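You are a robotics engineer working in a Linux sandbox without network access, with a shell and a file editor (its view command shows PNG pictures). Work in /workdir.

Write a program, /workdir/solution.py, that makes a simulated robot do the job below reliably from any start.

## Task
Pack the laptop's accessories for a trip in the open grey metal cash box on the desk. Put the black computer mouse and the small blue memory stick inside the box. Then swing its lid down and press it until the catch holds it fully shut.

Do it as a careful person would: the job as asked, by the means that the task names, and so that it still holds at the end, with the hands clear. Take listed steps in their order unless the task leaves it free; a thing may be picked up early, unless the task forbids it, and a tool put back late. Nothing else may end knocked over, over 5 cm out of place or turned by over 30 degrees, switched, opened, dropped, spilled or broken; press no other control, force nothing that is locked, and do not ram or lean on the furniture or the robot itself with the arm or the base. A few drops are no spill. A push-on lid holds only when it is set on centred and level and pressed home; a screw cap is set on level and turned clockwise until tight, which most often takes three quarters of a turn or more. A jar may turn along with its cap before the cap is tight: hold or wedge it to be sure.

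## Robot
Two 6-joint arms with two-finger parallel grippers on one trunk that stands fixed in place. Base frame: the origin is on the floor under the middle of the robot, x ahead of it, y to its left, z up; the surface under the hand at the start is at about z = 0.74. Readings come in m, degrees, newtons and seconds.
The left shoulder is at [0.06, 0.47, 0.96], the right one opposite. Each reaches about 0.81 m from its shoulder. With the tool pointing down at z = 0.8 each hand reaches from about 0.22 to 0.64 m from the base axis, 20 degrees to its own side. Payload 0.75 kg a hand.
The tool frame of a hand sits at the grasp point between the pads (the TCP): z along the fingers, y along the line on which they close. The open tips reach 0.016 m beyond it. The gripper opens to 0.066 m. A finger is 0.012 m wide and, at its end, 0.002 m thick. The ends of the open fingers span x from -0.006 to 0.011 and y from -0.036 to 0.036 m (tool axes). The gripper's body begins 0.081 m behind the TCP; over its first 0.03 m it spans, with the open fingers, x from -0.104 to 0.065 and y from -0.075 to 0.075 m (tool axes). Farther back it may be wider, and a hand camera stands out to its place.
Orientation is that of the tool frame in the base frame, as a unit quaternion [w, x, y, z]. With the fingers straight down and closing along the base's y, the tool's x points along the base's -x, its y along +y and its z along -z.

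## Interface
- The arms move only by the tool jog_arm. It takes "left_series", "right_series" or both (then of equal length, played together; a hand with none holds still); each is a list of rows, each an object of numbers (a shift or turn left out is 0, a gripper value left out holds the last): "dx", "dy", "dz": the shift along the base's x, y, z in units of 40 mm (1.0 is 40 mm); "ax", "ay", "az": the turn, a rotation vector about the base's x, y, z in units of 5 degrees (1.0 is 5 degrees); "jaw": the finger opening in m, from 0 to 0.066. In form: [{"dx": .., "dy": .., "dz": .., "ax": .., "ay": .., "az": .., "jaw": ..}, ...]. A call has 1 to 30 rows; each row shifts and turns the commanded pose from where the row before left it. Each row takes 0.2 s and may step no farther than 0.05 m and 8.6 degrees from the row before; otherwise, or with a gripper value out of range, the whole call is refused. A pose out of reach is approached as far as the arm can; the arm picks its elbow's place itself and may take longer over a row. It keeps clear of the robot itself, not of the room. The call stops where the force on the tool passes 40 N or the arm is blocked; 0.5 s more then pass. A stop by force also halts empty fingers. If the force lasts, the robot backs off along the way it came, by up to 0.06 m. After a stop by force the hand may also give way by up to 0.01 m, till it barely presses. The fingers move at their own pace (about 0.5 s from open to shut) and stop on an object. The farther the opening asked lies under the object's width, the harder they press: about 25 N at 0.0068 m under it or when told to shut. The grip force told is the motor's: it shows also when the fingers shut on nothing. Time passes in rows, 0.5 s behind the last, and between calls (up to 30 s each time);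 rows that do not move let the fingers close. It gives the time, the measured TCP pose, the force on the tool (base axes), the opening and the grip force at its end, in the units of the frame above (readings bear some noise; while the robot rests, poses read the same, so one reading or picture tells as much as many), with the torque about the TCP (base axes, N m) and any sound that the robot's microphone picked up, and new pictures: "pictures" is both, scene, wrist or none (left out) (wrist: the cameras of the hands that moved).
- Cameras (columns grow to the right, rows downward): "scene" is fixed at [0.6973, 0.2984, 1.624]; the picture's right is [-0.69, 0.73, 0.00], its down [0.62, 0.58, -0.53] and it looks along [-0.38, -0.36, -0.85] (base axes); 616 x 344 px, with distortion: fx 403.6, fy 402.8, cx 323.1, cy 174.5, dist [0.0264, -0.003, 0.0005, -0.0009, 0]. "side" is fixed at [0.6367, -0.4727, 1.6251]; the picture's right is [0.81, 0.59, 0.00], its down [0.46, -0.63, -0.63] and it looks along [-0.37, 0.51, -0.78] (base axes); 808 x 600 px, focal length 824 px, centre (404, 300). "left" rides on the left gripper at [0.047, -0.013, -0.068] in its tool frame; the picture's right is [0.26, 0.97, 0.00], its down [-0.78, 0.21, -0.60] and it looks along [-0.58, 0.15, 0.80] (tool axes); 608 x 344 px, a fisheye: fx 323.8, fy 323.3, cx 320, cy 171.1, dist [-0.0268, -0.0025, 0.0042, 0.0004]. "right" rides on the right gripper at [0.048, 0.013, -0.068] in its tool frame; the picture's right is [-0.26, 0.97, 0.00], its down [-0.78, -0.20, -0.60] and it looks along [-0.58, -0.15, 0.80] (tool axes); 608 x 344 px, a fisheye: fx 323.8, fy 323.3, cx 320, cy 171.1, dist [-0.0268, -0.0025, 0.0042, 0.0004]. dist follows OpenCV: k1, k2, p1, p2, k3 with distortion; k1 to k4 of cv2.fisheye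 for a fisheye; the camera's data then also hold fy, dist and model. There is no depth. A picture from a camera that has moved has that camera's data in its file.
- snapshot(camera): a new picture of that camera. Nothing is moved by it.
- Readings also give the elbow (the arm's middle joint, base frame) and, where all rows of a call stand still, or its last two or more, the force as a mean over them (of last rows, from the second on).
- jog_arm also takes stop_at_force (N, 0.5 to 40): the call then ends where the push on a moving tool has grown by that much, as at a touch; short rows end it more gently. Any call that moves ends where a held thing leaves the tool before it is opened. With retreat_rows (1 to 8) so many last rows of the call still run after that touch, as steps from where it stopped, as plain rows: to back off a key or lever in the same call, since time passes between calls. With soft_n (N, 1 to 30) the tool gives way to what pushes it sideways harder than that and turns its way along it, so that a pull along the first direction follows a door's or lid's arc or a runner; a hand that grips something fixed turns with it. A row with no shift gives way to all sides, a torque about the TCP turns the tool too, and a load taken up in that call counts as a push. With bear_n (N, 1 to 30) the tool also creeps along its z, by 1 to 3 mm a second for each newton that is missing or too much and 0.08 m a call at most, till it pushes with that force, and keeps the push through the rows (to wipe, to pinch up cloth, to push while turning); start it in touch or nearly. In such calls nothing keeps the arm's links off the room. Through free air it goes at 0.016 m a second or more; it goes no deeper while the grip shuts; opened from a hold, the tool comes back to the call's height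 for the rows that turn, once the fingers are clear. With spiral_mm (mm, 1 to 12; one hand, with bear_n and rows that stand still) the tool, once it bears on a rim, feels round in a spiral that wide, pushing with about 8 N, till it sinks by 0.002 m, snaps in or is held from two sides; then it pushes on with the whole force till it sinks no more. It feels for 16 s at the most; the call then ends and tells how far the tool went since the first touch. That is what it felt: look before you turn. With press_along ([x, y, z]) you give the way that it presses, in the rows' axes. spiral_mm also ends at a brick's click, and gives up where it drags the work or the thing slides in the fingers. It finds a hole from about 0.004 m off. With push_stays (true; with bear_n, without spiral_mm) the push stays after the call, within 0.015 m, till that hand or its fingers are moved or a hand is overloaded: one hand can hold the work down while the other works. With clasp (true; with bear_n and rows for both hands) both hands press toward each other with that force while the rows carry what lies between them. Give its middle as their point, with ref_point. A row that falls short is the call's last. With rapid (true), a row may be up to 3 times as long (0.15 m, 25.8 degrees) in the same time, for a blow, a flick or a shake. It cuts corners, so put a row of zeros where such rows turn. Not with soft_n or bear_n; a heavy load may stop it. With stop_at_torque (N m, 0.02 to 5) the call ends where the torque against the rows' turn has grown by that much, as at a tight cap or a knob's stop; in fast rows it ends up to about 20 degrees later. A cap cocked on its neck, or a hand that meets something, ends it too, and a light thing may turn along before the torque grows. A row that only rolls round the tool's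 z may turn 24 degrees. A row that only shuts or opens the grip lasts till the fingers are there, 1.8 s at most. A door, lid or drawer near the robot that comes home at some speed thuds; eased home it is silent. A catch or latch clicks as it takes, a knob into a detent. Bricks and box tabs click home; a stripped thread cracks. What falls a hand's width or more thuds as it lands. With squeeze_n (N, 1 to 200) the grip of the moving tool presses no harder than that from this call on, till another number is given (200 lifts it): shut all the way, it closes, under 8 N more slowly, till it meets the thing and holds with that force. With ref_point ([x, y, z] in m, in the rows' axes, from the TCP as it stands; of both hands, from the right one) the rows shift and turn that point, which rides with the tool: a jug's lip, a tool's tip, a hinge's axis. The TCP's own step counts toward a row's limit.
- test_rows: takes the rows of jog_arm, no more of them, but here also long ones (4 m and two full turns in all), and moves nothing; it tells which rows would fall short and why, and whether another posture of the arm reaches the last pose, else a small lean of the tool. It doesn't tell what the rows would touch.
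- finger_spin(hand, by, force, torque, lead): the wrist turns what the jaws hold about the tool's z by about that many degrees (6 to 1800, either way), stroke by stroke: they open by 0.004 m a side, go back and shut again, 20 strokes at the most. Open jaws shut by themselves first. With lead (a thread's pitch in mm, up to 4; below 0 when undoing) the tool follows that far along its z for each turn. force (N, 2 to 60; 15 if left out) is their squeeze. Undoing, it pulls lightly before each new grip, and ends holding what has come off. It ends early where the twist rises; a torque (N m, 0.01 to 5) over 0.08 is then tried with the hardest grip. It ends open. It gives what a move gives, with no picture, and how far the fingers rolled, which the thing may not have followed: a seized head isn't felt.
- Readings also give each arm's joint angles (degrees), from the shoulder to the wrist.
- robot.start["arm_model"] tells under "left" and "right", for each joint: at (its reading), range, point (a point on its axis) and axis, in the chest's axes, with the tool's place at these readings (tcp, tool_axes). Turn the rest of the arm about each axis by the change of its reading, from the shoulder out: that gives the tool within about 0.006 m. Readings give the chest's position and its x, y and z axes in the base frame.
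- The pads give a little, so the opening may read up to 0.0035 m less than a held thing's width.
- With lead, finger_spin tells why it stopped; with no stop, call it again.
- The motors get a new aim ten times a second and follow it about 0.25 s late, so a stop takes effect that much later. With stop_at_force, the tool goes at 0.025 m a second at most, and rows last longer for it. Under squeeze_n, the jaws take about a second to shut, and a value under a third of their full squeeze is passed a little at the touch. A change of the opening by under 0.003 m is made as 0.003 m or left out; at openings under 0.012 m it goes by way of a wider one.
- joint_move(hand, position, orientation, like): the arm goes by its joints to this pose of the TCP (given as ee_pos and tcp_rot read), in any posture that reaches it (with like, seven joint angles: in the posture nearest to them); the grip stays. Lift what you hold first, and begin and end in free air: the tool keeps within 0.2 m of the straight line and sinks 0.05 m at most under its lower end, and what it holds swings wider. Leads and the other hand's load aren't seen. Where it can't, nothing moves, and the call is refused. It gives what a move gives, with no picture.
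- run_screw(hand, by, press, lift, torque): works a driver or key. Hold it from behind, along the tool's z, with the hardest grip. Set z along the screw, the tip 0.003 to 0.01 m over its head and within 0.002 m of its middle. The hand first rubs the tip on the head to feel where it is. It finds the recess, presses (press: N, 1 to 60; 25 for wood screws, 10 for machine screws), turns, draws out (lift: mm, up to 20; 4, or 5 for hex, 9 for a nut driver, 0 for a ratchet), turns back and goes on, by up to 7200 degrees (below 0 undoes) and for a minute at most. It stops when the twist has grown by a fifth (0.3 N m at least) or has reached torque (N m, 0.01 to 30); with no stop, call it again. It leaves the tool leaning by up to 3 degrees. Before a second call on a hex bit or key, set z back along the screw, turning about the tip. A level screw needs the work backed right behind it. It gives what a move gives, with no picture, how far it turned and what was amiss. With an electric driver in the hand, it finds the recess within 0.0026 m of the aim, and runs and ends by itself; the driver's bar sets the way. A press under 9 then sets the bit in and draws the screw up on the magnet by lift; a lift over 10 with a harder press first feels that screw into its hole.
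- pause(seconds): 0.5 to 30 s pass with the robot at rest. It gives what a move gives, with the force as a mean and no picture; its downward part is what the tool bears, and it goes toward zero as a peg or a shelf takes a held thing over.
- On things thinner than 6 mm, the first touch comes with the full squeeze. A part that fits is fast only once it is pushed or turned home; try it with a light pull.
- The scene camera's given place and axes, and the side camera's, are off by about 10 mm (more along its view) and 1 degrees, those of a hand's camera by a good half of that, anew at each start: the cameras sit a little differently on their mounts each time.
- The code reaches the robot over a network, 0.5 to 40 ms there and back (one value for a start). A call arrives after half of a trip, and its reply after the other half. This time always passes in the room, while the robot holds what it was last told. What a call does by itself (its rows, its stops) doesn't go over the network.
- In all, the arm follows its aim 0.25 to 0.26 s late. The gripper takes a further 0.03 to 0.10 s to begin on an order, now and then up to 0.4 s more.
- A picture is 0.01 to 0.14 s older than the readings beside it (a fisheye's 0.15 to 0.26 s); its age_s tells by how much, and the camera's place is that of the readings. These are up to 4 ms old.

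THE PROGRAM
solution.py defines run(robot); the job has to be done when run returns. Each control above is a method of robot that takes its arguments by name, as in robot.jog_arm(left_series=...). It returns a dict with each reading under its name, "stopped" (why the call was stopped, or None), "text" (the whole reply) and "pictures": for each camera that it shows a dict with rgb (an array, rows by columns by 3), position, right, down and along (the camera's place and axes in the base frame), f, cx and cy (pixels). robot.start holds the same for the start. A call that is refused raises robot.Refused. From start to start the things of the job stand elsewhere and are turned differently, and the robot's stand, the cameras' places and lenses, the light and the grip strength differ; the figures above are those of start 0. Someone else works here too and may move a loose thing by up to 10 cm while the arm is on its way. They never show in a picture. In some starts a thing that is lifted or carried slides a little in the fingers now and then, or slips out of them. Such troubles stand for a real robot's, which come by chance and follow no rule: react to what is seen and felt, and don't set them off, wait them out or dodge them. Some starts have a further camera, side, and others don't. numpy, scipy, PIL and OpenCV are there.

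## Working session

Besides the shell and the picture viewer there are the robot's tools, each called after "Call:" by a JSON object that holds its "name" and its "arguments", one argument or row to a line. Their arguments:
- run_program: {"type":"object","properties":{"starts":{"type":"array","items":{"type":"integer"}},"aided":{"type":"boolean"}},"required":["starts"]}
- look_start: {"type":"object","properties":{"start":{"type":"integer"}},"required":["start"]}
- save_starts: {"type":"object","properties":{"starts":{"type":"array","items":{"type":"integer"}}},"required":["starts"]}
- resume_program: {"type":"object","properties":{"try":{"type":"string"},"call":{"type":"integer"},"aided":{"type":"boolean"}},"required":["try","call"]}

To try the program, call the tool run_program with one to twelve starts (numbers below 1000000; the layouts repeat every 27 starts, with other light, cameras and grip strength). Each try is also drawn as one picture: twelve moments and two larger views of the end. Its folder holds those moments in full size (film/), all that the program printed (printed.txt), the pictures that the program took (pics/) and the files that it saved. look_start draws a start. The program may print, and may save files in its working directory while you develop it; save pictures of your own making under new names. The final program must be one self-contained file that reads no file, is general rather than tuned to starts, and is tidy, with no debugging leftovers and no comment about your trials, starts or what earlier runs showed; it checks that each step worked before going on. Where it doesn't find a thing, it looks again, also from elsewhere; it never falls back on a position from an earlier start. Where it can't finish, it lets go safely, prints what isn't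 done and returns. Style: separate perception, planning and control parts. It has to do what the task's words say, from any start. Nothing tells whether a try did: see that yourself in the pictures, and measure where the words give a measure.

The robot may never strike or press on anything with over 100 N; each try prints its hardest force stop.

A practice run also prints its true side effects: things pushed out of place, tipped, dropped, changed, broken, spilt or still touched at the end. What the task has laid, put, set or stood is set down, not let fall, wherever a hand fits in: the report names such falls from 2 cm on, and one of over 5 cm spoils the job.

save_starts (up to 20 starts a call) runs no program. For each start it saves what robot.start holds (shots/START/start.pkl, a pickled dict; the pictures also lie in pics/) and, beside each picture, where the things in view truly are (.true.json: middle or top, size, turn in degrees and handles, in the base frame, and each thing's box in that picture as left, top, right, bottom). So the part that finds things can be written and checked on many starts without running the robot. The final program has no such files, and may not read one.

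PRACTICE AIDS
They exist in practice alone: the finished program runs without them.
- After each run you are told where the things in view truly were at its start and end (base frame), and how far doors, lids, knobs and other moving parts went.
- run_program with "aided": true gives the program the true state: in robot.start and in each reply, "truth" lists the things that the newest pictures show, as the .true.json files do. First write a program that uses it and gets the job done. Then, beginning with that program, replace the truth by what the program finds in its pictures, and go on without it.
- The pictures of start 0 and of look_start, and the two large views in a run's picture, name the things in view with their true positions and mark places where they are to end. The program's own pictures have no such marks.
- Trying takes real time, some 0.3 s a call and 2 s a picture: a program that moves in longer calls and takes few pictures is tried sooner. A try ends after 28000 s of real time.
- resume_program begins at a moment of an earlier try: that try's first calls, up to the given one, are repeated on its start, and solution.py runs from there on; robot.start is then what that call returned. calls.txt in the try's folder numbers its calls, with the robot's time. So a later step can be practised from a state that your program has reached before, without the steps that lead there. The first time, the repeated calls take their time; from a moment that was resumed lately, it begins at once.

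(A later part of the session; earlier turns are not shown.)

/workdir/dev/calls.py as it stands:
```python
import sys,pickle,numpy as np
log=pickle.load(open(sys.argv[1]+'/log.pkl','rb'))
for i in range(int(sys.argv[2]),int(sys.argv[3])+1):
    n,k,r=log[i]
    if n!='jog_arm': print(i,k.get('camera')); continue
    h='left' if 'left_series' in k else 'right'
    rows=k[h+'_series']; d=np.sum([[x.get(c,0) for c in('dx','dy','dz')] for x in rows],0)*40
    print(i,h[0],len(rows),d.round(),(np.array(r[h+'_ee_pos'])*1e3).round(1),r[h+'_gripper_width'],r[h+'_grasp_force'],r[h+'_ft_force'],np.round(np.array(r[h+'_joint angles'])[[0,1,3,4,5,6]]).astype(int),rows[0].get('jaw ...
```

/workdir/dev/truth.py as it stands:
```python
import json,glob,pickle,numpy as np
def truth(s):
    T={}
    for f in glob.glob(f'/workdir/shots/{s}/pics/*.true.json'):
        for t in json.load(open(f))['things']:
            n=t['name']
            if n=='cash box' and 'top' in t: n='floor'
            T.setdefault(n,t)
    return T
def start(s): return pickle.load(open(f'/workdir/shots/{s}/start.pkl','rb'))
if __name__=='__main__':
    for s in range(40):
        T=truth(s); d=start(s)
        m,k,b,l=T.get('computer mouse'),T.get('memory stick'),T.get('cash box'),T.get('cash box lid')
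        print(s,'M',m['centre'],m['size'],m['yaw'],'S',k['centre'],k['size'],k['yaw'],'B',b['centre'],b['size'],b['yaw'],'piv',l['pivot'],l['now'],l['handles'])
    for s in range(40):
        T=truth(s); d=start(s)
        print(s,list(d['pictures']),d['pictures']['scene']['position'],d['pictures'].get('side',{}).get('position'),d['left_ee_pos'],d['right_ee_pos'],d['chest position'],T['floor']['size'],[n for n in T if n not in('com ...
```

```bash
cd /workdir; cat dev/parts/50_control.py
```

```text
# =============================================================================
# Control
# =============================================================================

class Trouble(Exception):
    """A step did not work out."""


Shot = namedtuple("Shot", "source rgb readings openings")


class Arm:
    """One arm: what it was told, what it reads, and its moves."""
    STEP, SWING = 0.028, 6 * DEG

    def __init__(self, robot, name):
        self.robot, self.name = robot, name
        self.model = ArmModel(robot.start["arm_model"][name], np.array(robot.start["chest position"]))
        self.read(robot.start)
        self.command = self.reading
        self.eye = HandEye(robot.start["pictures"][name], self.reading)
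        self.clicks = 0

    def read(self, reply):
        w, x, y, z = reply[self.name + "_tcp_rot"]
        self.reading = Pose(np.array(reply[self.name + "_ee_pos"]), Rotation.from_quat([x, y, z, w]).as_matrix())
        self.opening = reply[self.name + "_gripper_width"]
        self.force = np.array(reply[self.name + "_ft_force"])

    @property
    def pose(self):
        return self.model.as_true(self.reading)

    @property
    def joints(self):
        return self.model.joints(self.pose)

    @property
    def is_stretched(self):
        """Whether the elbow is so straight that the joints' friction alone may read as an overload."""
        return self.joints[1] - self.joints[2] < 38 * DEG

    def _send(self, rows, **options):
        """Plays the rows; False if they ended early near the limit of the arm's reach."""
        for first in range(0, len(rows), 30):
            try:
                reply = self.robot.jog_arm(**{self.name + "_series": rows[first:first + 30]}, **options)
            except self.robot.Refused as refusal:
                self.command = self.reading
                raise Trouble(f"a move of the {self.name} arm was refused ({refusal})") from refusal
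            self.read(reply)
            self.clicks += "click" in str(reply.get("heard"))
            stop = reply["stopped"]
            if stop or "out of reach" in reply["text"]:
                self.command = self.reading
                if stop and not ("passed its limit" in stop and self.is_stretched):
                    raise Trouble(f"the {self.name} arm {stop.split(';')[0]}")
                DBG("  ENDED EARLY", reply["text"].split("\n")[0])
                return False
        return True

    def _run(self, commands, rest=0):
        """Sends commanded poses, one to a row, and then rows of rest."""
        rows = []
        for command in commands:
            step = np.r_[(command.p - self.command.p) / 0.04, turn_vector(command.R @ self.command.R.T) / (5 * DEG)]
            rows.append(dict(zip(("dx", "dy", "dz", "ax", "ay", "az"), step.tolist())))
            self.command = command
        return self._send(rows + [{"dx": 0.0}] * rest)

    def follow(self, path, pace=1.0, sag=0.0):
        """Runs along a path of joint angles, easing in and out; returns whether it got to the end.

        It aims higher than the path by the sag.
        """
        fine = ndimage.zoom(path, (8, 1), order=1, mode="nearest")
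        poses = self.model.as_read(self.model.pose(fine)).shifted(sag * UP)
        fading = np.linspace(1, 0, len(fine))[:, None]
        poses = Pose(poses.p + fading * (self.command.p - poses.p[0]),
                     turn(fading * turn_vector(self.command.R @ poses.R[0].T)) @ poses.R)
        swings = np.linalg.norm(turn_vector(poses.R[1:] @ np.swapaxes(poses.R[:-1], 1, 2)), axis=1)
        shifts = np.linalg.norm(np.diff(poses.p, axis=0), axis=1)
        progress = np.r_[0, np.cumsum(np.maximum(shifts / self.STEP, swings / self.SWING))] / pace
        count = int(progress[-1]) + 4
        speeds = np.minimum(np.minimum(np.arange(1, count + 1), np.arange(count, 0, -1)), 3)
        marks = np.searchsorted(progress, np.cumsum(speeds) / speeds.sum() * progress[-1] - 1e-9)
        return self._run([poses.pick(min(mark, len(fine) - 1)) for mark in marks], rest=1)

    def shift(self, shift, swing=(0, 0, 0), step=0.012):
        """Shifts and turns the command along a straight line."""
        count = int(max(np.linalg.norm(shift) / step, np.linalg.norm(swing) / (4 * DEG))) + 1
        p, R = self.command
        self._run([Pose(p + share * shift, turn(share * np.array(swing)) @ R)
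                   for share in np.arange(1, count + 1) / count])

    def grip(self, opening, squeeze=200):
        self._send([{"jaw": float(opening)}, {"dx": 0.0}], squeeze_n=squeeze)

    def rest(self, seconds):
        self._run([], rest=round(seconds / 0.2))

    def holds(self, thing):
        return thing.half[2] < self.opening < 2 * thing.half[1] + 0.0035

    def error(self, goal):
        return goal.p - self.pose.p, turn_vector(goal.R @ self.pose.R.T)

    def settle(self, goal, tolerance=0.002):
        """Makes up for the joints' friction until the hand reads as being at the goal."""
        for _ in range(5):
            shift, swing = self.error(goal)
            if np.linalg.norm(shift) < tolerance and np.linalg.norm(swing) < 1.5 * DEG:
                break
            self.shift(0.9 * shift, 0.7 * swing)

    def trail(self, way):
        """How far the hand stays behind its command; it grows with the push on what the hand meets."""
        return (self.command.p - self.reading.p) @ way

    def feel_for(self, goal, way, beyond=0.014):
        """Goes down along the way, holding the line through the goal, until the hand is held up.

        That shows in a trail and an upward force beyond those of a free move.
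        Returns how far before the goal it was.
        """
        free_trail, free_forces = 0.01, [8.0]
        for _ in range(45):
            shift, swing = self.error(goal)
            left = shift @ way
            if left < -beyond:
                break
            step, before = np.clip(left - 0.008, 0.003, 0.009), self.reading.p
            self.shift(step * way + 0.7 * (shift - left * way), 0.5 * swing)
            if (self.reading.p - before) @ way > 0.75 * step and self.force[2] > 2:
                free_trail, free_forces = max(self.trail(way), 0), free_forces[-2:] + [self.force[2]]
            DBG("   feel left %.1f step %.1f moved %.1f trail %.1f side %s F %s" % (left * 1e3, step * 1e3, (self.reading.p - before) @ way * 1e3, self.trail(way) * 1e3, ((self.error(goal)[0] - (self.error(goal)[0] @ way) * way) * 1e3).round(1), self.force.tolist()))
            lag, push = self.trail(way) - free_trail, self.force[2] - np.median(free_forces)
            if lag > 0.012 or push > 12 or (lag > 0.005 and push > 3.5):
                break
        return self.error(goal)[0] @ way

    def skim(self, poses):
        """Goes through poses that lie close together, keeping the fingertips lightly on the desk."""
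        for pose in poses:
            shift, swing = self.error(pose)
            sinking = np.clip(0.005 - self.trail(-UP), -0.002, 0.003)
            DBG("   skim err", (shift * 1e3).round(1), "trail %.1f" % (self.trail(-UP) * 1e3), self.opening, self.force.tolist())
            self.shift(np.r_[0.9 * shift[:2], -sinking], 0.7 * swing)

    def press_down(self, force):
        """Presses on what the hand touches until it reads that force, or nearly as much as the robot allows."""
        for _ in range(20):
            if self.force[2] > force or np.linalg.norm(self.force) > 31:
                break
            self.shift(-0.002 * UP)
        self.rest(0.6)

    def ease_off(self, way):
        """Lessens the push on what the hand has met, but keeps in touch with it."""
        for _ in range(6):
            if self.force[2] < 7:
                break
            self.shift(-0.002 * way)

    def back_off(self, way, distance=0.0):
        """Takes the push off, and goes back against the way by the distance."""
        self.shift(-(max(self.trail(way), 0) + distance) * way)


class Rig:
    """Both arms and all cameras."""

    def __init__(self, robot):
        self.robot = robot
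        self.arms = {name: Arm(robot, name) for name in HANDS}
        self.fixed = {name: Camera(data) for name, data in robot.start["pictures"].items() if name not in HANDS}
        self.spreads = {name: (0.8 * DEG, 0.010) for name in self.fixed} | dict.fromkeys(HANDS, (2.8 * DEG, 0.005))

    def other(self, arm):
        return self.arms[HANDS[1 - HANDS.index(arm.name)]]

    def shot(self, source, pictures=None):
        pictures = pictures or self.robot.snapshot(camera=source)["pictures"]
        return Shot(source, pictures[source]["rgb"], {name: arm.reading for name, arm in self.arms.items()},
                    {name: arm.opening for name, arm in self.arms.items()})

    def fixed_shots(self):
        return [self.shot(name) for name in self.fixed]

    def view(self, shot, known=None):
        """The shot with what is known by now about its camera; the robot and known blocks are masked out."""
        if shot.source in HANDS:
            arm = self.arms[shot.source]
            camera = arm.eye.camera(arm.model.as_true(shot.readings[arm.name]))
            hidden = arm.eye.finger_mask(shot.openings[arm.name])
        else:
            camera, hidden = self.fixed[shot.source], np.zeros(shot.rgb.shape[:2], np.uint8)
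        for name, arm in self.arms.items():
            if name != shot.source:
                joints = arm.model.joints(arm.model.as_true(shot.readings[name]))
                centres, radii = arm_spheres(arm.model, joints, hand_spheres(shot.openings[name]))
                upper_arm = np.linspace(centres[-1], arm.model.shoulder, 8)
                mask_spheres(hidden, camera, np.r_[centres, upper_arm], np.r_[radii, [0.05] * 8] + 0.012)
        if known:
            mask_blocks(hidden, camera, known)
        return View(shot.source, shot.rgb, camera, self.spreads[shot.source], hidden)

    def correct(self, views, fit):
        """Takes the camera errors of a fit over: as the hands' tilts and as the fixed cameras' places."""
        for source in {view.source for view in views}:
            own = [i for i, view in enumerate(views) if view.source == source]
            if source in HANDS:
                model = self.arms[source].model
                tilts = [fit.changes[i][:3] @ model.heading(views[i].camera.pivot) for i in own]
                model.tilt = model.tilt + np.average(tilts, axis=0, weights=fit.supports[own] ** 4)
                self.spreads[source] = (1.0 * DEG, 0.004)
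            else:
                self.fixed[source] = views[own[-1]].camera.nudged(fit.changes[own[-1]])
                self.spreads[source] = (0.15 * DEG, 0.002)
```

```bash
cd /workdir; grep -v "feel left\|skim err" runs/029_start1007/dbg.txt | cut -c1-220 | tail -n +70; cat dev/parts/40_plan.py
```

```text
[272] memory stick [0.444 0.079 4.523 0.   ] right [24.  0.] 259
[279]   close [-1.9  7.7  0.7  0. ] support 1.00 rise -4 
[282]   close [0.7 0.1 0.7 0. ] support 1.00 rise -2 
[284]   close [ 1.1 -1.  -0.5  0. ] support 1.00 rise -4 
[295]   touch short -0.7
[301]   grip 0.0168
[304]   lift 10 0.0168
[306]   lift 76 0.0168
[306]  to [ 3.830e-01 -1.570e-01  7.101e+00  4.000e-03] in box
[312]   box check (array([ 0.4, -0.6,  0.2]), array([0.75, 0.57]))
[325]   rests short 6.1 0.0168
[329]   close [1.6 3.2 0.1 0. ] support 1.00 rise 7 
[334]   box check (array([-2.3, -1.5, -0.3]), array([0.61, 0.74, 0.63]))
[334]   contents computer mouse [ 0.442 -0.056  1.797  0.   ]
[334]   contents memory stick [ 0.381 -0.153  0.806  0.   ]
[334] plan_swing right [ 0.22  -0.056  0.948] [ 0.35 -0.2  -0.91]
[338]   box check (array([-2.9, -1.9, -0.4]), array([0.78, 0.68]))
[343]   swung 1 [ 4.  2. -1.]
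[343] plan_press right [ 0.473 -0.116  0.881] [ 0.  0. -1.]
[346]   box check (array([1. , 7.4, 0.1]), array([0.64, 0.57]))
[360]   pressed 1 7.4 [-5.7 -5.2 21.6]
[366]   lid [array([0.69, 0.56, 0.63]), array([0.43, 0.33, 0.49])]
[366] PRINT Done: the mouse and the memory stick are in the box and its lid is shut.


# =============================================================================
# Planning
# =============================================================================

DOWN = np.diag([-1.0, 1.0, -1.0])  # fingers down, closing along y
BAD, HOPELESS = 30.0, 1000.0


class Room:
    """Rates postures of one arm by their distance from obstacles and from the arm's limits.

    The ends of the fingers may come up to the blocks given as touched.
    """
    FINGER_ENDS = 6

    def __init__(self, model, spheres, blocks, touched=None):
        self.model, self.spheres, self.touched = model, spheres, touched
        self.blocks = blocks if touched else Blocks.joined([blocks, DESK_TOP])

    def clearance(self, joints):
        centres, radii = arm_spheres(self.model, joints, self.spheres)
        clearance = np.min(self.blocks.distance(centres) - radii, -1)
        if self.touched:
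            rest = self.touched.distance(centres[..., self.FINGER_ENDS:, :]) - radii[self.FINGER_ENDS:]
            clearance = np.minimum(clearance, np.min(rest, -1) + 0.008)
        return clearance

    def cost(self, joints, wary=0.007):
        slack = self.model.slack(joints)
        cost = np.full(slack.shape, HOPELESS)
        within = slack > 1.0 * DEG
        if within.any():
            cost[within] = 2.5 * np.exp(-slack[within] / (4 * DEG)) + crowding(self.clearance(joints[within]), wary)
        return cost

    def worst_cost(self, poses):
        """For many alternatives, the highest cost among a list of poses."""
        cost = np.zeros(poses[0].p.shape[:-1])
        for pose in poses:
            alive = cost < BAD
            cost[alive] = np.maximum(cost[alive], self.cost(self.model.joints(pose.pick(alive))))
        return np.where(cost < BAD, cost, HOPELESS)


def crowding(clearance, wary=0.007):
    nearness = np.exp(np.minimum(-clearance / wary, 4))
    return 3 * nearness + 4 * nearness ** 2


def parked(model):
    """Joint angles that keep an arm beside the desk and out of the cameras' way."""
    heading = turn_about(2, np.sign(model.shoulder[1]) * 50 * DEG)
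    return model.joints(Pose(model.shoulder + heading @ [0.22, 0, 0.13], heading @ DOWN))


def plan_path(room, start, goal, risk=None):
    """Joint angles along a smooth path that keeps clear and shuns the risk of places; None if there is none."""
    rng = np.random.default_rng(0)
    t = np.linspace(0, 1, 30)[:, None]
    bends = np.hstack([4 * t * (1 - t) ** 3, 6 * t ** 2 * (1 - t) ** 2, 4 * t ** 3 * (1 - t)])
    straight = start + t * (goal - start)
    least = min(0.008, np.min(room.clearance(np.array([start, goal]))) - 0.003)

    def rate(paths):
        steps = np.linalg.norm(np.diff(paths, axis=1) * [0.5, 0.4, 0.3, 0.05, 0.1, 0.03], axis=-1)
        clearance, slack = room.clearance(paths), room.model.slack(paths)
        burden = 1 + 25 * np.exp(np.minimum(-clearance / 0.012, 2)) + 5 * np.exp(np.minimum(-slack / (3 * DEG), 2))
        if risk:
            burden += risk(room.model.pose(paths).p)
        faults = np.maximum(least - clearance, 0) * 300 + np.maximum(-slack[:, 1:-1], 0).max(1, keepdims=True) * 3
        return np.sum(steps * (burden[:, 1:] + burden[:, :-1]) / 2, 1) + faults.sum(1), faults.sum(1) == 0

    size = np.clip(np.abs(goal - start)[:3].max() * 2, 0.2, 1)
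    mean, spread = np.zeros((3, 6)), np.tile([0.25, 0.35, 0.35, 0.15, 0.3, 0.3], (3, 1)) * size
    best = mean
    for _ in range(9):
        offsets = mean + spread * rng.normal(size=(110, 3, 6))
        offsets[0], offsets[1] = best, mean
        costs, clear = rate(straight + bends @ offsets)
        order = np.argsort(costs)
        best, elite = offsets[order[0]], offsets[order[:14]]
        mean, spread = elite.mean(0), 0.35 * spread + 0.75 * elite.std(0)
    return straight + bends @ best if clear[order[0]] else None


def plan_look(room, eye, joints_now, target, distance, earlier=()):
    """Joint angles from which the hand camera sees the target, from another side than earlier; or None."""
    sights = unit(np.c_[grid(*[np.arange(-0.9, 0.91, 0.15)] * 2), -np.ones(13 * 13)])
    ray = eye.nominal.rays(eye.nominal.centre - [0, 70])
    swing = np.cross(DOWN @ ray, sights)
    aimed = turn(unit(swing) * np.arccos(sights @ DOWN @ ray)[:, None]) @ DOWN
    rolls = np.arange(0, 360, 20) * DEG
    R = (turn(sights[:, None] * rolls[:, None]) @ aimed[:, None]).reshape(-1, 3, 3)
    sights = np.repeat(sights, len(rolls), 0)
    eyes = target - distance * sights
    joints = room.model.joints(Pose(eyes - R @ eye.nominal.position, R))
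    cost = (room.cost(joints, wary=0.015) + 2 * (1 + sights[:, 2]) + 2 * (1 + R[:, 2, 2])
            + 0.15 * np.abs(joints - joints_now).sum(1))
    if room.blocks.distance(target) > 0:
        cost += 3 * room.blocks.hide(np.broadcast_to(target, eyes.shape), eyes)
    for position in earlier:
        cost += 2 * np.exp(-np.sum((eyes - position) ** 2, 1) / 0.1 ** 2)
    best = np.argmin(cost)
    return joints[best] if cost[best] < 8 else None


LEANS = grid(np.arange(-40, 41, 8), np.arange(-18, 19, 9)) * DEG  # about the closing line and the thing's length
ALL_LEANS = np.arange(len(LEANS))
APPROACH, LIFT = 0.085, 0.075
TWINS = np.array([[0, 0, 0, 0], [0, 0, np.pi, 0]])  # added to a state: as it is, and end for end
Move = namedtuple("Move", "hand lean start end slides")  # start and end are states of the thing


def holding_pose(thing, lean, state):
    """The tool's pose, fingertips on the ground, on a thing in this state; lean and state may hold many."""
    pitch, roll = LEANS[lean].T
    R = DOWN @ turn_about(1, pitch) @ turn_about(0, roll)
    tip_height = np.abs(np.sin(roll)) * thing.opening / 2 + np.abs(np.sin(pitch)) * 0.005
    tip = thing.WAIST * UP + R[..., 2] * ((tip_height - thing.WAIST) / R[..., 2, 2])[..., None]
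    heading = turn_about(2, state[..., 2])
    origin = upright(state[..., 0], state[..., 1], DESK_Z + state[..., 3])
    return Pose(origin + (heading @ (tip - R @ TIP)[..., None])[..., 0], heading @ R)


def upward(pose):
    """The way up that keeps a thing midway between the fingers."""
    return unit(UP - pose.R[..., 1] * pose.R[..., 2:, 1])


def way_up(pose):
    return [pose.shifted(share * LIFT * upward(pose)) for share in (0, 0.25, 0.6, 1)]


def way_in(pose):
    return [pose.shifted(-share * APPROACH * pose.R[..., 2]) for share in (0.5, 1)]


def loaded_spheres(thing, lean):
    """The spheres of a hand with the thing in it."""
    hold = holding_pose(thing, lean, np.zeros(4))
    centres = (thing.spheres[:, :3] + DESK_Z * UP - hold.p) @ hold.R
    return np.r_[hand_spheres(2 * thing.half[1]), np.c_[centres, thing.spheres[:, 3]]]


class MovePlanner:
    """Chooses how to take a thing and where to put it: into the box, or where a hand can take it on from.

    A hand that leans sideways has one fingertip above the thing's waist. It can't lift the
    thing then, but it can slide it out of a tight spot.
    """
    RELAY, SLIDE, ASKEW, PER_METRE = 1.2, 1.5, 1.6, 3.0  # costs of a stopover, a slide, a sideways lean and the way

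    def __init__(self, models, desk, thing, shunned):
        self.desk, self.thing, self.obstacles = desk, thing, desk.obstacles(without=thing)
        self.rooms = {hand: Room(model, hand_spheres(thing.opening), self.obstacles, DESK_TOP)
                      for hand, model in models.items()}
        lean_cost = 0.5 * np.sum(((LEANS - [4 * DEG, 0]) / [30 * DEG, 12 * DEG]) ** 2, 1)
        upper_tip = np.abs(np.sin(LEANS[:, 1])) * (thing.opening / 2 + thing.half[1])  # its height in the grip
        self.lifting = ALL_LEANS[upper_tip < thing.WAIST]
        self.lifting_cost = lean_cost + self.ASKEW * (upper_tip > 0)
        self.sliding_cost = lean_cost + 3 * (upper_tip / (2 * thing.half[2])) ** 4
        inside, inside_cost = self._box_states(shunned)
        packing = {hand: self._stations(hand, inside, False) + inside_cost[:, None] for hand in HANDS}
        self.outside, outside_cost = self._desk_states(shunned)
        setting = {hand: self._stations(hand, self.outside, True) + outside_cost[:, None] for hand in HANDS}
        remoteness = self.PER_METRE * (0.04 - desk.depth_in_box(self.outside))
        relay_costs = self._taking_costs(setting, packing) + self.RELAY + remoteness
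        self.states = np.r_[inside, self.outside]
        self.finisher = np.r_[np.full(len(inside), -1), relay_costs.argmin(0)]  # the hand that takes it on, if any
        self.onward = {hand: np.r_[packing[hand], setting[hand] + relay_costs.min(0)[:, None]] for hand in HANDS}
        self.slide_cost = self._taking_costs(setting, self.onward).min(0) + self.SLIDE + remoteness

    def _taking_costs(self, stations, onward):
        """For each hand and state on the desk, the cost of lifting the thing there, by either end, and going on."""
        costs = np.array([(stations[hand] + self.lifting_cost + onward[hand].min(0)).min(1) for hand in HANDS])
        return np.repeat(costs.reshape(len(HANDS), -1, 2).min(2), 2, axis=1)

    def _crowding(self, states):
        centres = placed(self.thing.spheres[:, :3], states[..., :3])
        return crowding(self.obstacles.distance(centres).min(-1) - self.thing.half[1])

    def _states(self, places, yaws, level, shunned):
        """States with room for the thing, each next to its twin that is turned end for end, and their costs."""
        states = grid(np.arange(len(places)), yaws, [level])
        states = np.c_[places[states[:, 0].astype(int)], states[:, 1:]]
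        cost = self._crowding(states)
        for place in shunned:
            cost += 2 * np.exp(-np.sum((states[:, :2] - place[:2]) ** 2, 1) / 0.03 ** 2)
        return (states[cost < 3, None] + TWINS).reshape(-1, 4), np.repeat(cost[cost < 3], 2)

    def _box_states(self, shunned):
        places = placed(grid(np.linspace(-0.09, 0.09, 13), np.linspace(-0.05, 0.046, 9), [0]), self.desk.box)[:, :2]
        states, cost = self._states(places, self.desk.box[2] + np.arange(0, 180, 15) * DEG, BOX_FLOOR, shunned)
        if len(self.desk.unpacked()) > 1:  # keeps one end of the box free for the other thing
            along = unplaced(upright(states[:, 0], states[:, 1], DESK_Z), self.desk.box)[:, 0]
            cost += 15 * np.maximum(0.04 - np.abs(along), 0)
        return states, cost

    def _desk_states(self, shunned):
        places = self.desk.sure_places(self.thing.half[0] + 0.01)
        return self._states(places, np.arange(0, 180, 20) * DEG, 0.0, shunned)

    def _stations(self, hand, states, with_approach):
        """The cost of lifting the thing from each state, or setting it down there, by each lean."""
        pose = holding_pose(self.thing, self.lifting, states[:, None])
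        costs = np.full((len(states), len(LEANS)), HOPELESS)
        costs[:, self.lifting] = self.rooms[hand].worst_cost(
            way_up(pose) + (way_in(pose) if with_approach else []))
        return costs

    def _lifts(self, hand, start, finishers=(-1, 0, 1)):
        """By each lean, the best move into the box and the best ones onto the desk for either hand, with costs."""
        lengths = np.linalg.norm(self.states[:, :2] - start[:2], axis=1)
        costs = self._stations(hand, start[None], True) + self.lifting_cost + self.onward[hand]
        costs += self.PER_METRE * lengths[:, None]
        best = [(np.argmin(np.where(self.finisher == finisher, costs[:, lean], np.inf)), lean)
                for finisher in finishers for lean in self.lifting]
        return [(costs[end, lean], Move(hand, lean, start, self.states[end], False)) for end, lean in best]

    def _slides(self, hand, start):
        """By each lean, the best slide to a state near by from which the thing can be lifted, with costs."""
        moves = self.outside - start
        moves[:, 2] = wrap(moves[:, 2])
        lengths = np.linalg.norm(moves[:, :2], axis=1)
        near = (lengths > 0.02) & (lengths < 0.13) & (np.abs(moves[:, 2]) < 45 * DEG) & (self.slide_cost < BAD)
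        if not near.any():
            return []
        ways, room = start + np.linspace(0.2, 1, 5)[:, None, None] * moves[near], self.rooms[hand]
        poses = [holding_pose(self.thing, ALL_LEANS, states[:, None]) for states in ways]
        going = self.slide_cost[near] + self._crowding(ways).max(0) + 5 * lengths[near] + np.abs(moves[near, 2]) / 2
        going = going[:, None] + room.worst_cost(way_up(poses[-1]) + poses[:-1])
        first = holding_pose(self.thing, ALL_LEANS, start)
        costs = room.worst_cost([first] + way_in(first)) + self.sliding_cost + going.min(0)
        return [(costs[lean], Move(hand, lean, start, ways[-1, np.argmin(going[:, lean])], True)) for lean in ALL_LEANS]

    def _carrying_path(self, move):
        model = self.rooms[move.hand].model
        ends = [model.joints(way_up(holding_pose(self.thing, move.lean, end))[-1]) for end in (move.start, move.end)]
        room = Room(model, loaded_spheres(self.thing, move.lean), self.obstacles)
        return plan_path(room, *ends, self.desk.risk_of_fall)

    def _carrying_cost(self, move):
        """Grows where the thing has to be taken high, far or over unsafe ground."""
        if move.slides:
            return 0.0
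        path = self._carrying_path(move)
        if path is None:
            return HOPELESS
        points = self.rooms[move.hand].model.pose(path).p
        return 0.6 * self.desk.risk_of_fall(points[1:]) @ np.linalg.norm(np.diff(points, axis=0), axis=1)

    def _later_carrying_cost(self, move):
        """The cost of carrying the thing from the end of the move into the box."""
        if ends_in_box(move):
            return 0.0
        cost, last = min((option for hand in HANDS for start in move.end + TWINS
                          for option in self._lifts(hand, start, finishers=[-1])), key=lambda pair: pair[0])
        return min(self._carrying_cost(last), 5) if cost < BAD else 2.0

    def best_move(self, tried):
        """The best next move, or None. Moves like those tried at this place count as worse, and so do detours."""
        state = self.desk.things[self.thing]
        here = [old for old in tried if np.linalg.norm(old.start[:2] - state[:2]) < 0.025]

        def rated(options):
            return [(cost + sum(likeness(old, move) for old in here) + (0 if ends_in_box(move) else 0.3 * len(tried)),
                     move) for hand in HANDS for start in state + TWINS for cost, move in options(hand, start)]

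        moves = rated(self._lifts)
        if min(cost for cost, _ in moves) > self.slide_cost.min(initial=HOPELESS):
            moves += rated(self._slides)
        best, least = None, HOPELESS / 2
        for cost, move in sorted(moves, key=lambda pair: pair[0])[:20]:
            if cost < least - 1.0:
                cost += self._carrying_cost(move) + self._later_carrying_cost(move)
                if cost < least:
                    best, least = move, cost
        DBG("  options", round(least, 1))
        return best

    def with_best_end(self, move):
        """The move with the best state in which to set the held thing down; None if there is none."""
        costs = self.onward[move.hand][:, move.lean]
        return move._replace(end=self.states[np.argmin(costs)]) if costs.min() < HOPELESS / 2 else None


def ends_in_box(move):
    return move.end[3] == BOX_FLOOR


def likeness(one, other):
    if one.slides != other.slides:
        return 0.0
    same_side = one.hand == other.hand and abs(wrap(one.start[2] - other.start[2])) < 30 * DEG
    return 1.5 if same_side and np.abs(LEANS[one.lean] - LEANS[other.lean]).max() < 10 * DEG else 0.5


def pushing_orientations():
    """Orientations of a hand that pushes with its fingertips, and a cost that grows with their lean."""
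    leans = np.r_[[[0, 0]], grid([12, 24, 36, 48], np.arange(0, 360, 30))] * DEG
    tilts = turn(leans[:, :1] * upright(np.cos(leans[:, 1]), np.sin(leans[:, 1]), 0))
    spins = turn_about(2, np.arange(0, 360, 30) * DEG) @ DOWN
    return (tilts[:, None] @ spins).reshape(-1, 3, 3), np.repeat(0.5 * (leans[:, 0] / (30 * DEG)) ** 2, len(spins))


def best_stroke(models, desk, waypoints, place_cost):
    """The hand and the poses that best take shut fingertips through the waypoints; None if none can.

    A waypoint is the tips' places (one for each alternative) and the lid's angle then.
    """
    R, lean_cost = pushing_orientations()
    surroundings, best, least = Blocks.joined(desk.surroundings()), None, HOPELESS / 2
    poses = [Pose(placed(tips, desk.box)[:, None] - R @ TIP, np.broadcast_to(R, (len(tips),) + R.shape))
             for tips, _ in waypoints]
    for hand, model in models.items():
        rooms = [Room(model, hand_spheres(0), surroundings, box_shape(angle).bulk.at(desk.box))
                 for _, angle in waypoints]
        cost = np.max([room.worst_cost([pose]) for room, pose in zip(rooms, poses)], 0)
        cost += lean_cost + place_cost[:, None]
        if cost.min() < least:
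            index, least = np.unravel_index(np.argmin(cost), cost.shape), cost.min()
            best = hand, [pose.pick(index) for pose in poses]
    return best


def plan_swing(models, desk):
    """A stroke that comes down behind the open lid and pushes it over until it sinks by its own weight."""
    along, out = np.linspace(-0.09, 0.09, 7), 0.135
    behind = box_lid(LID_OPEN)(along, out, LID_THICK + 0.055)
    arc = [(box_lid(angle)(along, out, LID_THICK + 0.014), angle) for angle in np.linspace(LID_OPEN, 45 * DEG, 5)]
    return best_stroke(models, desk, [(behind + 0.03 * UP, LID_OPEN), (behind, LID_OPEN)] + arc, 30 * along ** 2)


def plan_press(models, desk):
    """A stroke down onto the lowered lid, near its catch and beside its handle."""
    along, out = grid(np.linspace(-0.09, 0.09, 7), [0.115, 0.13, 0.145]).T
    top = box_lid(0.0)(along, out, LID_THICK)
    return best_stroke(models, desk, [(top + 0.05 * UP, 0.0), (top, 0.0), (top - 0.025 * UP, 0.0)],
                       60 * along ** 2 + 12 * (0.145 - out))
```

```bash
cd /workdir; cat dev/parts/30_desk.py; cd dev; python calls.py ../runs/029_start1006 95 106 2>&1 | cut -c1-400 | head -60
```

```text
# =============================================================================
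# What is known about the desk
# =============================================================================

DESK_ZONE = ((0.17, 0.86), (-0.42, 0.55))  # x and y ranges in which things are looked for
DESK_TOP = Blocks.spanning(upright, (0.16, 0.9), (-0.8, 0.8), (DESK_Z - 0.1, DESK_Z), rounding=0)
PLATFORM = Blocks.spanning(upright, (-0.4, 0.18), (-0.65, 0.65), (0.7, 0.83))  # what the arms stand on
CLEAR_Z = DESK_Z + 0.26  # nothing on or beside a desk is taken to stand taller than this


def unexplored(x_range, y_range, top=CLEAR_Z):
    return Blocks.spanning(upright, x_range, y_range, (DESK_Z, top))


def zone_around(spot, radius):
    return tuple((middle - radius, middle + radius) for middle in spot[:2])


class Desk:
    """Where the box, the things to pack and the bystanders are."""

    def __init__(self):
        self.box, self.box_shape = None, OPEN_BOX
        self.bystanders = {}
        self.things = {}
        self.touched = set()  # things that may no longer be upright
        self.stood_on = []  # places on which a thing has been seen to lie
        self.explored = False

    def standing(self):
        return [shape.bulk.at(spot) for shape, spot in self.bystanders.items()]

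    def hiding(self):
        return Blocks.joined([self.box_shape.hiding.at(self.box)] + self.standing())

    def surroundings(self, without=None):
        """All that the arms keep clear of, but for the desk top and the box."""
        if not self.explored:
            return [PLATFORM, unexplored((0.16, 0.9), (-0.8, 0.8))]
        (low, high), farthest = DESK_ZONE[1], max([self.box[0] + 0.2] + [s[0] for s in self.bystanders.values()])
        return ([PLATFORM, unexplored((0.3, 0.9), (-0.9, low - 0.08)), unexplored((0.3, 0.9), (high, 0.9)),
                 unexplored((farthest + 0.075, 1.2), (-0.9, 0.9), top=1.6)] + self.standing()
                + [thing.bulk.at(state[:3]) for thing, state in self.things.items()
                   if thing is not without and self.box_shape is OPEN_BOX])

    def obstacles(self, without=None):
        box = [self.box_shape.bulk.at(self.box)] if self.explored else []
        return Blocks.joined(self.surroundings(without) + box)

    def depth_in_box(self, places):
        """How far places (x, y) lie within the box's walls; below zero outside."""
        own = unplaced(upright(places[..., 0], places[..., 1], DESK_Z), self.box)
        return np.minimum(BOX_HALF_LENGTH - np.abs(own[..., 0]), BOX_BACK - np.abs(own[..., 1]))

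    def is_packed(self, thing):
        """Whether the thing lies within the box's walls along its whole length."""
        if thing not in self.things:
            return False
        centres = placed(thing.spheres[:, :3], self.things[thing][:3])
        return self.depth_in_box(centres).min() > 0.75 * thing.half[1] - 0.008

    def unpacked(self):
        return [thing for thing in (MOUSE, STICK) if not self.is_packed(thing)]

    def depth_on_desk(self, places):
        """How far places lie within the area that is surely desk: that between the things that stand on it."""
        corners = [placed(shape.footprint, spot)[:, :2]
                   for shape, spot in [(OPEN_BOX, self.box), *self.bystanders.items()]]
        sides = ConvexHull(np.vstack(corners + self.stood_on)).equations
        return -np.max(places[..., :2] @ sides[:, :2].T + sides[:, 2], -1)

    def sure_places(self, margin):
        places = grid(*(np.arange(low, high, 0.025) for low, high in DESK_ZONE))
        return places[(self.depth_on_desk(places) > margin) & (self.depth_in_box(places) < 0)]

    def risk_of_fall(self, points):
        """Grows with the height of a load, and where it could slip off the desk, onto a bystander or into the box."""
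        below = upright(points[..., 0], points[..., 1], DESK_Z + 0.01)
        margin = np.minimum(self.depth_on_desk(points) + 0.03,
                            Blocks.joined([PLATFORM] + self.standing()).distance(below))
        margin = np.minimum(margin, -self.depth_in_box(points))
        return 150 * (points[..., 2] - DESK_Z) ** 2 + 6 * np.exp(-np.maximum(margin, 0) / 0.025)
95 r 6 [ 1.  1. 62.] [401.1  73.7 817.9] 0.0587 32.4 [3.2, 5.0, -10.0] [60 63 33 -7 69 20]   
96 r 2 [-1. -2. 12.] [402.3  75.7 835.3] 0.0587 32.6 [16.2, 29.3, -5.0] [60 61 34 -7 70 20]   
97 r 30 [ -13. -158.   -6.] [400.8  74.9 837.8] 0.0587 32.9 [-10.8, -17.6, -0.8] [60 61 34 -7 70 20]  stopped in row 2 (right hand): the force on the tool passed  
98 r 1 [ 0. -0.  2.] [400.8  74.6 838.3] 0.0587 32.2 [-16.0, -28.0, -2.2] [60 61 33 -7 71 20]   
99 r 30 [ -11. -167.   15.] [391.3  71.9 817. ] 0.0587 32.9 [-14.1, -24.8, -2.9] [60 60 38 -5 67  6]  stopped in row 6 (right hand): the force on the tool passed  
100 r 2 [-1.  0. 23.] [391.   70.1 828.2] 0.0587 32.4 [-7.7, -12.2, -5.8] [60 61 36 -5 71  6]   
101 r 30 [  -6. -181.   11.] [380.4  59.6 816.5] 0.0587 32.5 [-10.9, -19.9, -1.8] [59 60 40 -1 71 -5]  stopped in row 5 (right hand): the force on the tool passed  
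102 r 2 [-0.  0. 23.] [379.   58.1 827.5] 0.0587 32.7 [-8.5, -13.4, -5.8] [59 60 37 -2 74 -4]   
103 r 29 [   4. -169.   11.] [375.1  59.1 821.7] 0.0587 33.1 [-15.4, -25.9, -2.1] [ 59  59  40  -1  72 -14]  stopped in row 5 (right hand): the force on the tool passed  
104 r 2 [-0.  0. 18.] [373.1  55.7 824.5] 0.0587 32.6 [-6.7, -11.4, -6.6] [ 59  59  39  -1  74 -14]   
105 r 12 [22. 12.  7.] [398.9  71.  850.4] 0.0587 32.8 [-4.1, -7.2, 2.2] [60 59 34 -8 72 20]   
106 r 2 [ -2.   0. -16.] [398.1  73.2 838.8] 0.0587 32.6 [0.2, 1.0, 3.8] [60 60 36 -8 70 21]   
```

```bash
cd /workdir/dev; cat t7.py; cat build.py; cat devrun.py; cat ed.py; grep -h survey ../runs/029_start1007/dbg.txt
```

```text
from surv import *
from truth import start
class R: pass
r=R(); r.start=start(0); rig=Rig(r); M={h:a.model for h,a in rig.arms.items()}
EN={2:[.557,.242],22:[.457,.242],13:[.507,.342],16:[.507,.292]}
def tdesk(s):
    T=truth(s); d=Desk(); d.box=tspot(s); d.explored=True
    e=None
    for ss in (s,s+27):
        if ss<40 and 'laptop enter key' in truth(ss): e=np.array(truth(ss)['laptop enter key']['centre'][:2])
    if e is None: e=np.array(EN.get(s,[.507,.292]))
    for sh,o in zip(BYSTANDERS,([-.022,.12],[.227,-.104],[.195,-.267])): d.bystanders[sh]=np.r_[e+o,-np.pi/2]
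    for th in(MOUSE,STICK): d.things[th]=np.r_[T[th.name]['centre'][:2],T[th.name]['yaw']*DEG,0]; d.stood_on.append(d.things[th][:2])
    return d
if __name__=='__main__':
  for s in map(int,sys.argv[1:]) if len(sys.argv)>1 else range(27):
    d=tdesk(s); line=''; t0=time.time()
    for th in(MOUSE,STICK):
        line+=' | '+th.name[-5:]
        for k in range(4):
            P=MovePlanner(M,d,th,[]); g=P.best_move([])
            if not g: line+=' NONE'; break
            if g.slides: line+=' SLIDE %s(%d,%d) %s'%(g.hand[0],*np.round(LEANS[g.lean]/DEG),np.round((g.end-g.start)[:3]*[1e3,1e3,1/DEG]))
            else: line+=' %s(%d,%d) %.1f/%.1f h%.1f'%(g.hand[0],*np.round(LEANS[g.lean]/DEG),P._stations(g.hand,g.start[None],True)[0,g.lean],P._stations(g.hand,g.end[None],False)[0,g.lean],P._carrying_cost(g))
            d.things[th]=g.end
            if d.is_packed(th): break
    for f in(plan_swing,plan_press):
        b=f(M,d); line+=' | '+('NONE' if b is None else '%s %d sl%d'%(b[0][0],np.arccos(-b[1][0].R[2,2])/DEG+.5,min(M[b[0]].slack(M[b[0]].joints(p)) for p in b[1])/DEG))
    print(s,line,'%.0fs'%(time.time()-t0),flush=True)
import glob,sys,re,ast
src=''.join(open(f).read() for f in sorted(glob.glob('/workdir/dev/parts/*.py')))
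open('/workdir/dev/sol.py','w').write(src)
def strip(src):
    drop=set()
    for n in ast.walk(ast.parse(src)):
        if (isinstance(n,ast.Expr) and isinstance(n.value,ast.Call) and getattr(n.value.func,'id','')=='DBG') or (isinstance(n,ast.Assign) and getattr(n.targets[0],'id','')=='DBG'):
            drop|=set(range(n.lineno-1,n.end_lineno))
    out=''.join(l for i,l in enumerate(src.splitlines(True)) if i not in drop)
    assert 'DBG' not in out; compile(out,'solution.py','exec')
    return out
open('/workdir/dev/final.py','w').write(strip(src))
if len(sys.argv)>1: open('/workdir/solution.py','w').write(strip(src))
import sys
sys.path.insert(0,'/workdir/dev')
import sol,time
from harness import Logged
HIDE=()
def run(robot):
    robot=Logged(robot,HIDE); f=open('dbg.txt','w')
    def dbg(*a): print('[%d]'%(len(robot.log)-1),*a,file=f,flush=True)
    sol.DBG=dbg
    def pr(*a): dbg('PRINT',*a); print(*a)
    sol.print=pr
    try: sol.run(robot)
    finally: robot.save()
def edit(name,*pairs):
    p='/workdir/dev/parts/'+name; s=open(p).read()
    for a,b in pairs:
        if isinstance(a,tuple): i=s.index(a[0]); j=s.index(a[1],i) if a[1] else len(s); s=s[:i]+b+s[j:]
        else: assert a in s,a; s=s.replace(a,b)
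    open(p,'w').write(s)
[19] survey [ 0.418 -0.104  1.341] {'laptop': array([0.436, 0.362, 4.7  ]), 'mug': array([0.685, 0.143, 0.009]), 'phone stand': array([ 0.652, -0.025,  4.711]), 'computer mouse': array([0.535, 0.14 , 3.04 , 0.   ]), 'memory stick': array([0.268, 0.211, 0.912, 0.   ])} [(np.float64(0.9722222222222222), array([0.5, 2.7, 1.7])), (np.float64(0.9861111111111112), array([ 1.9,  0.6, -1.4]))]
```

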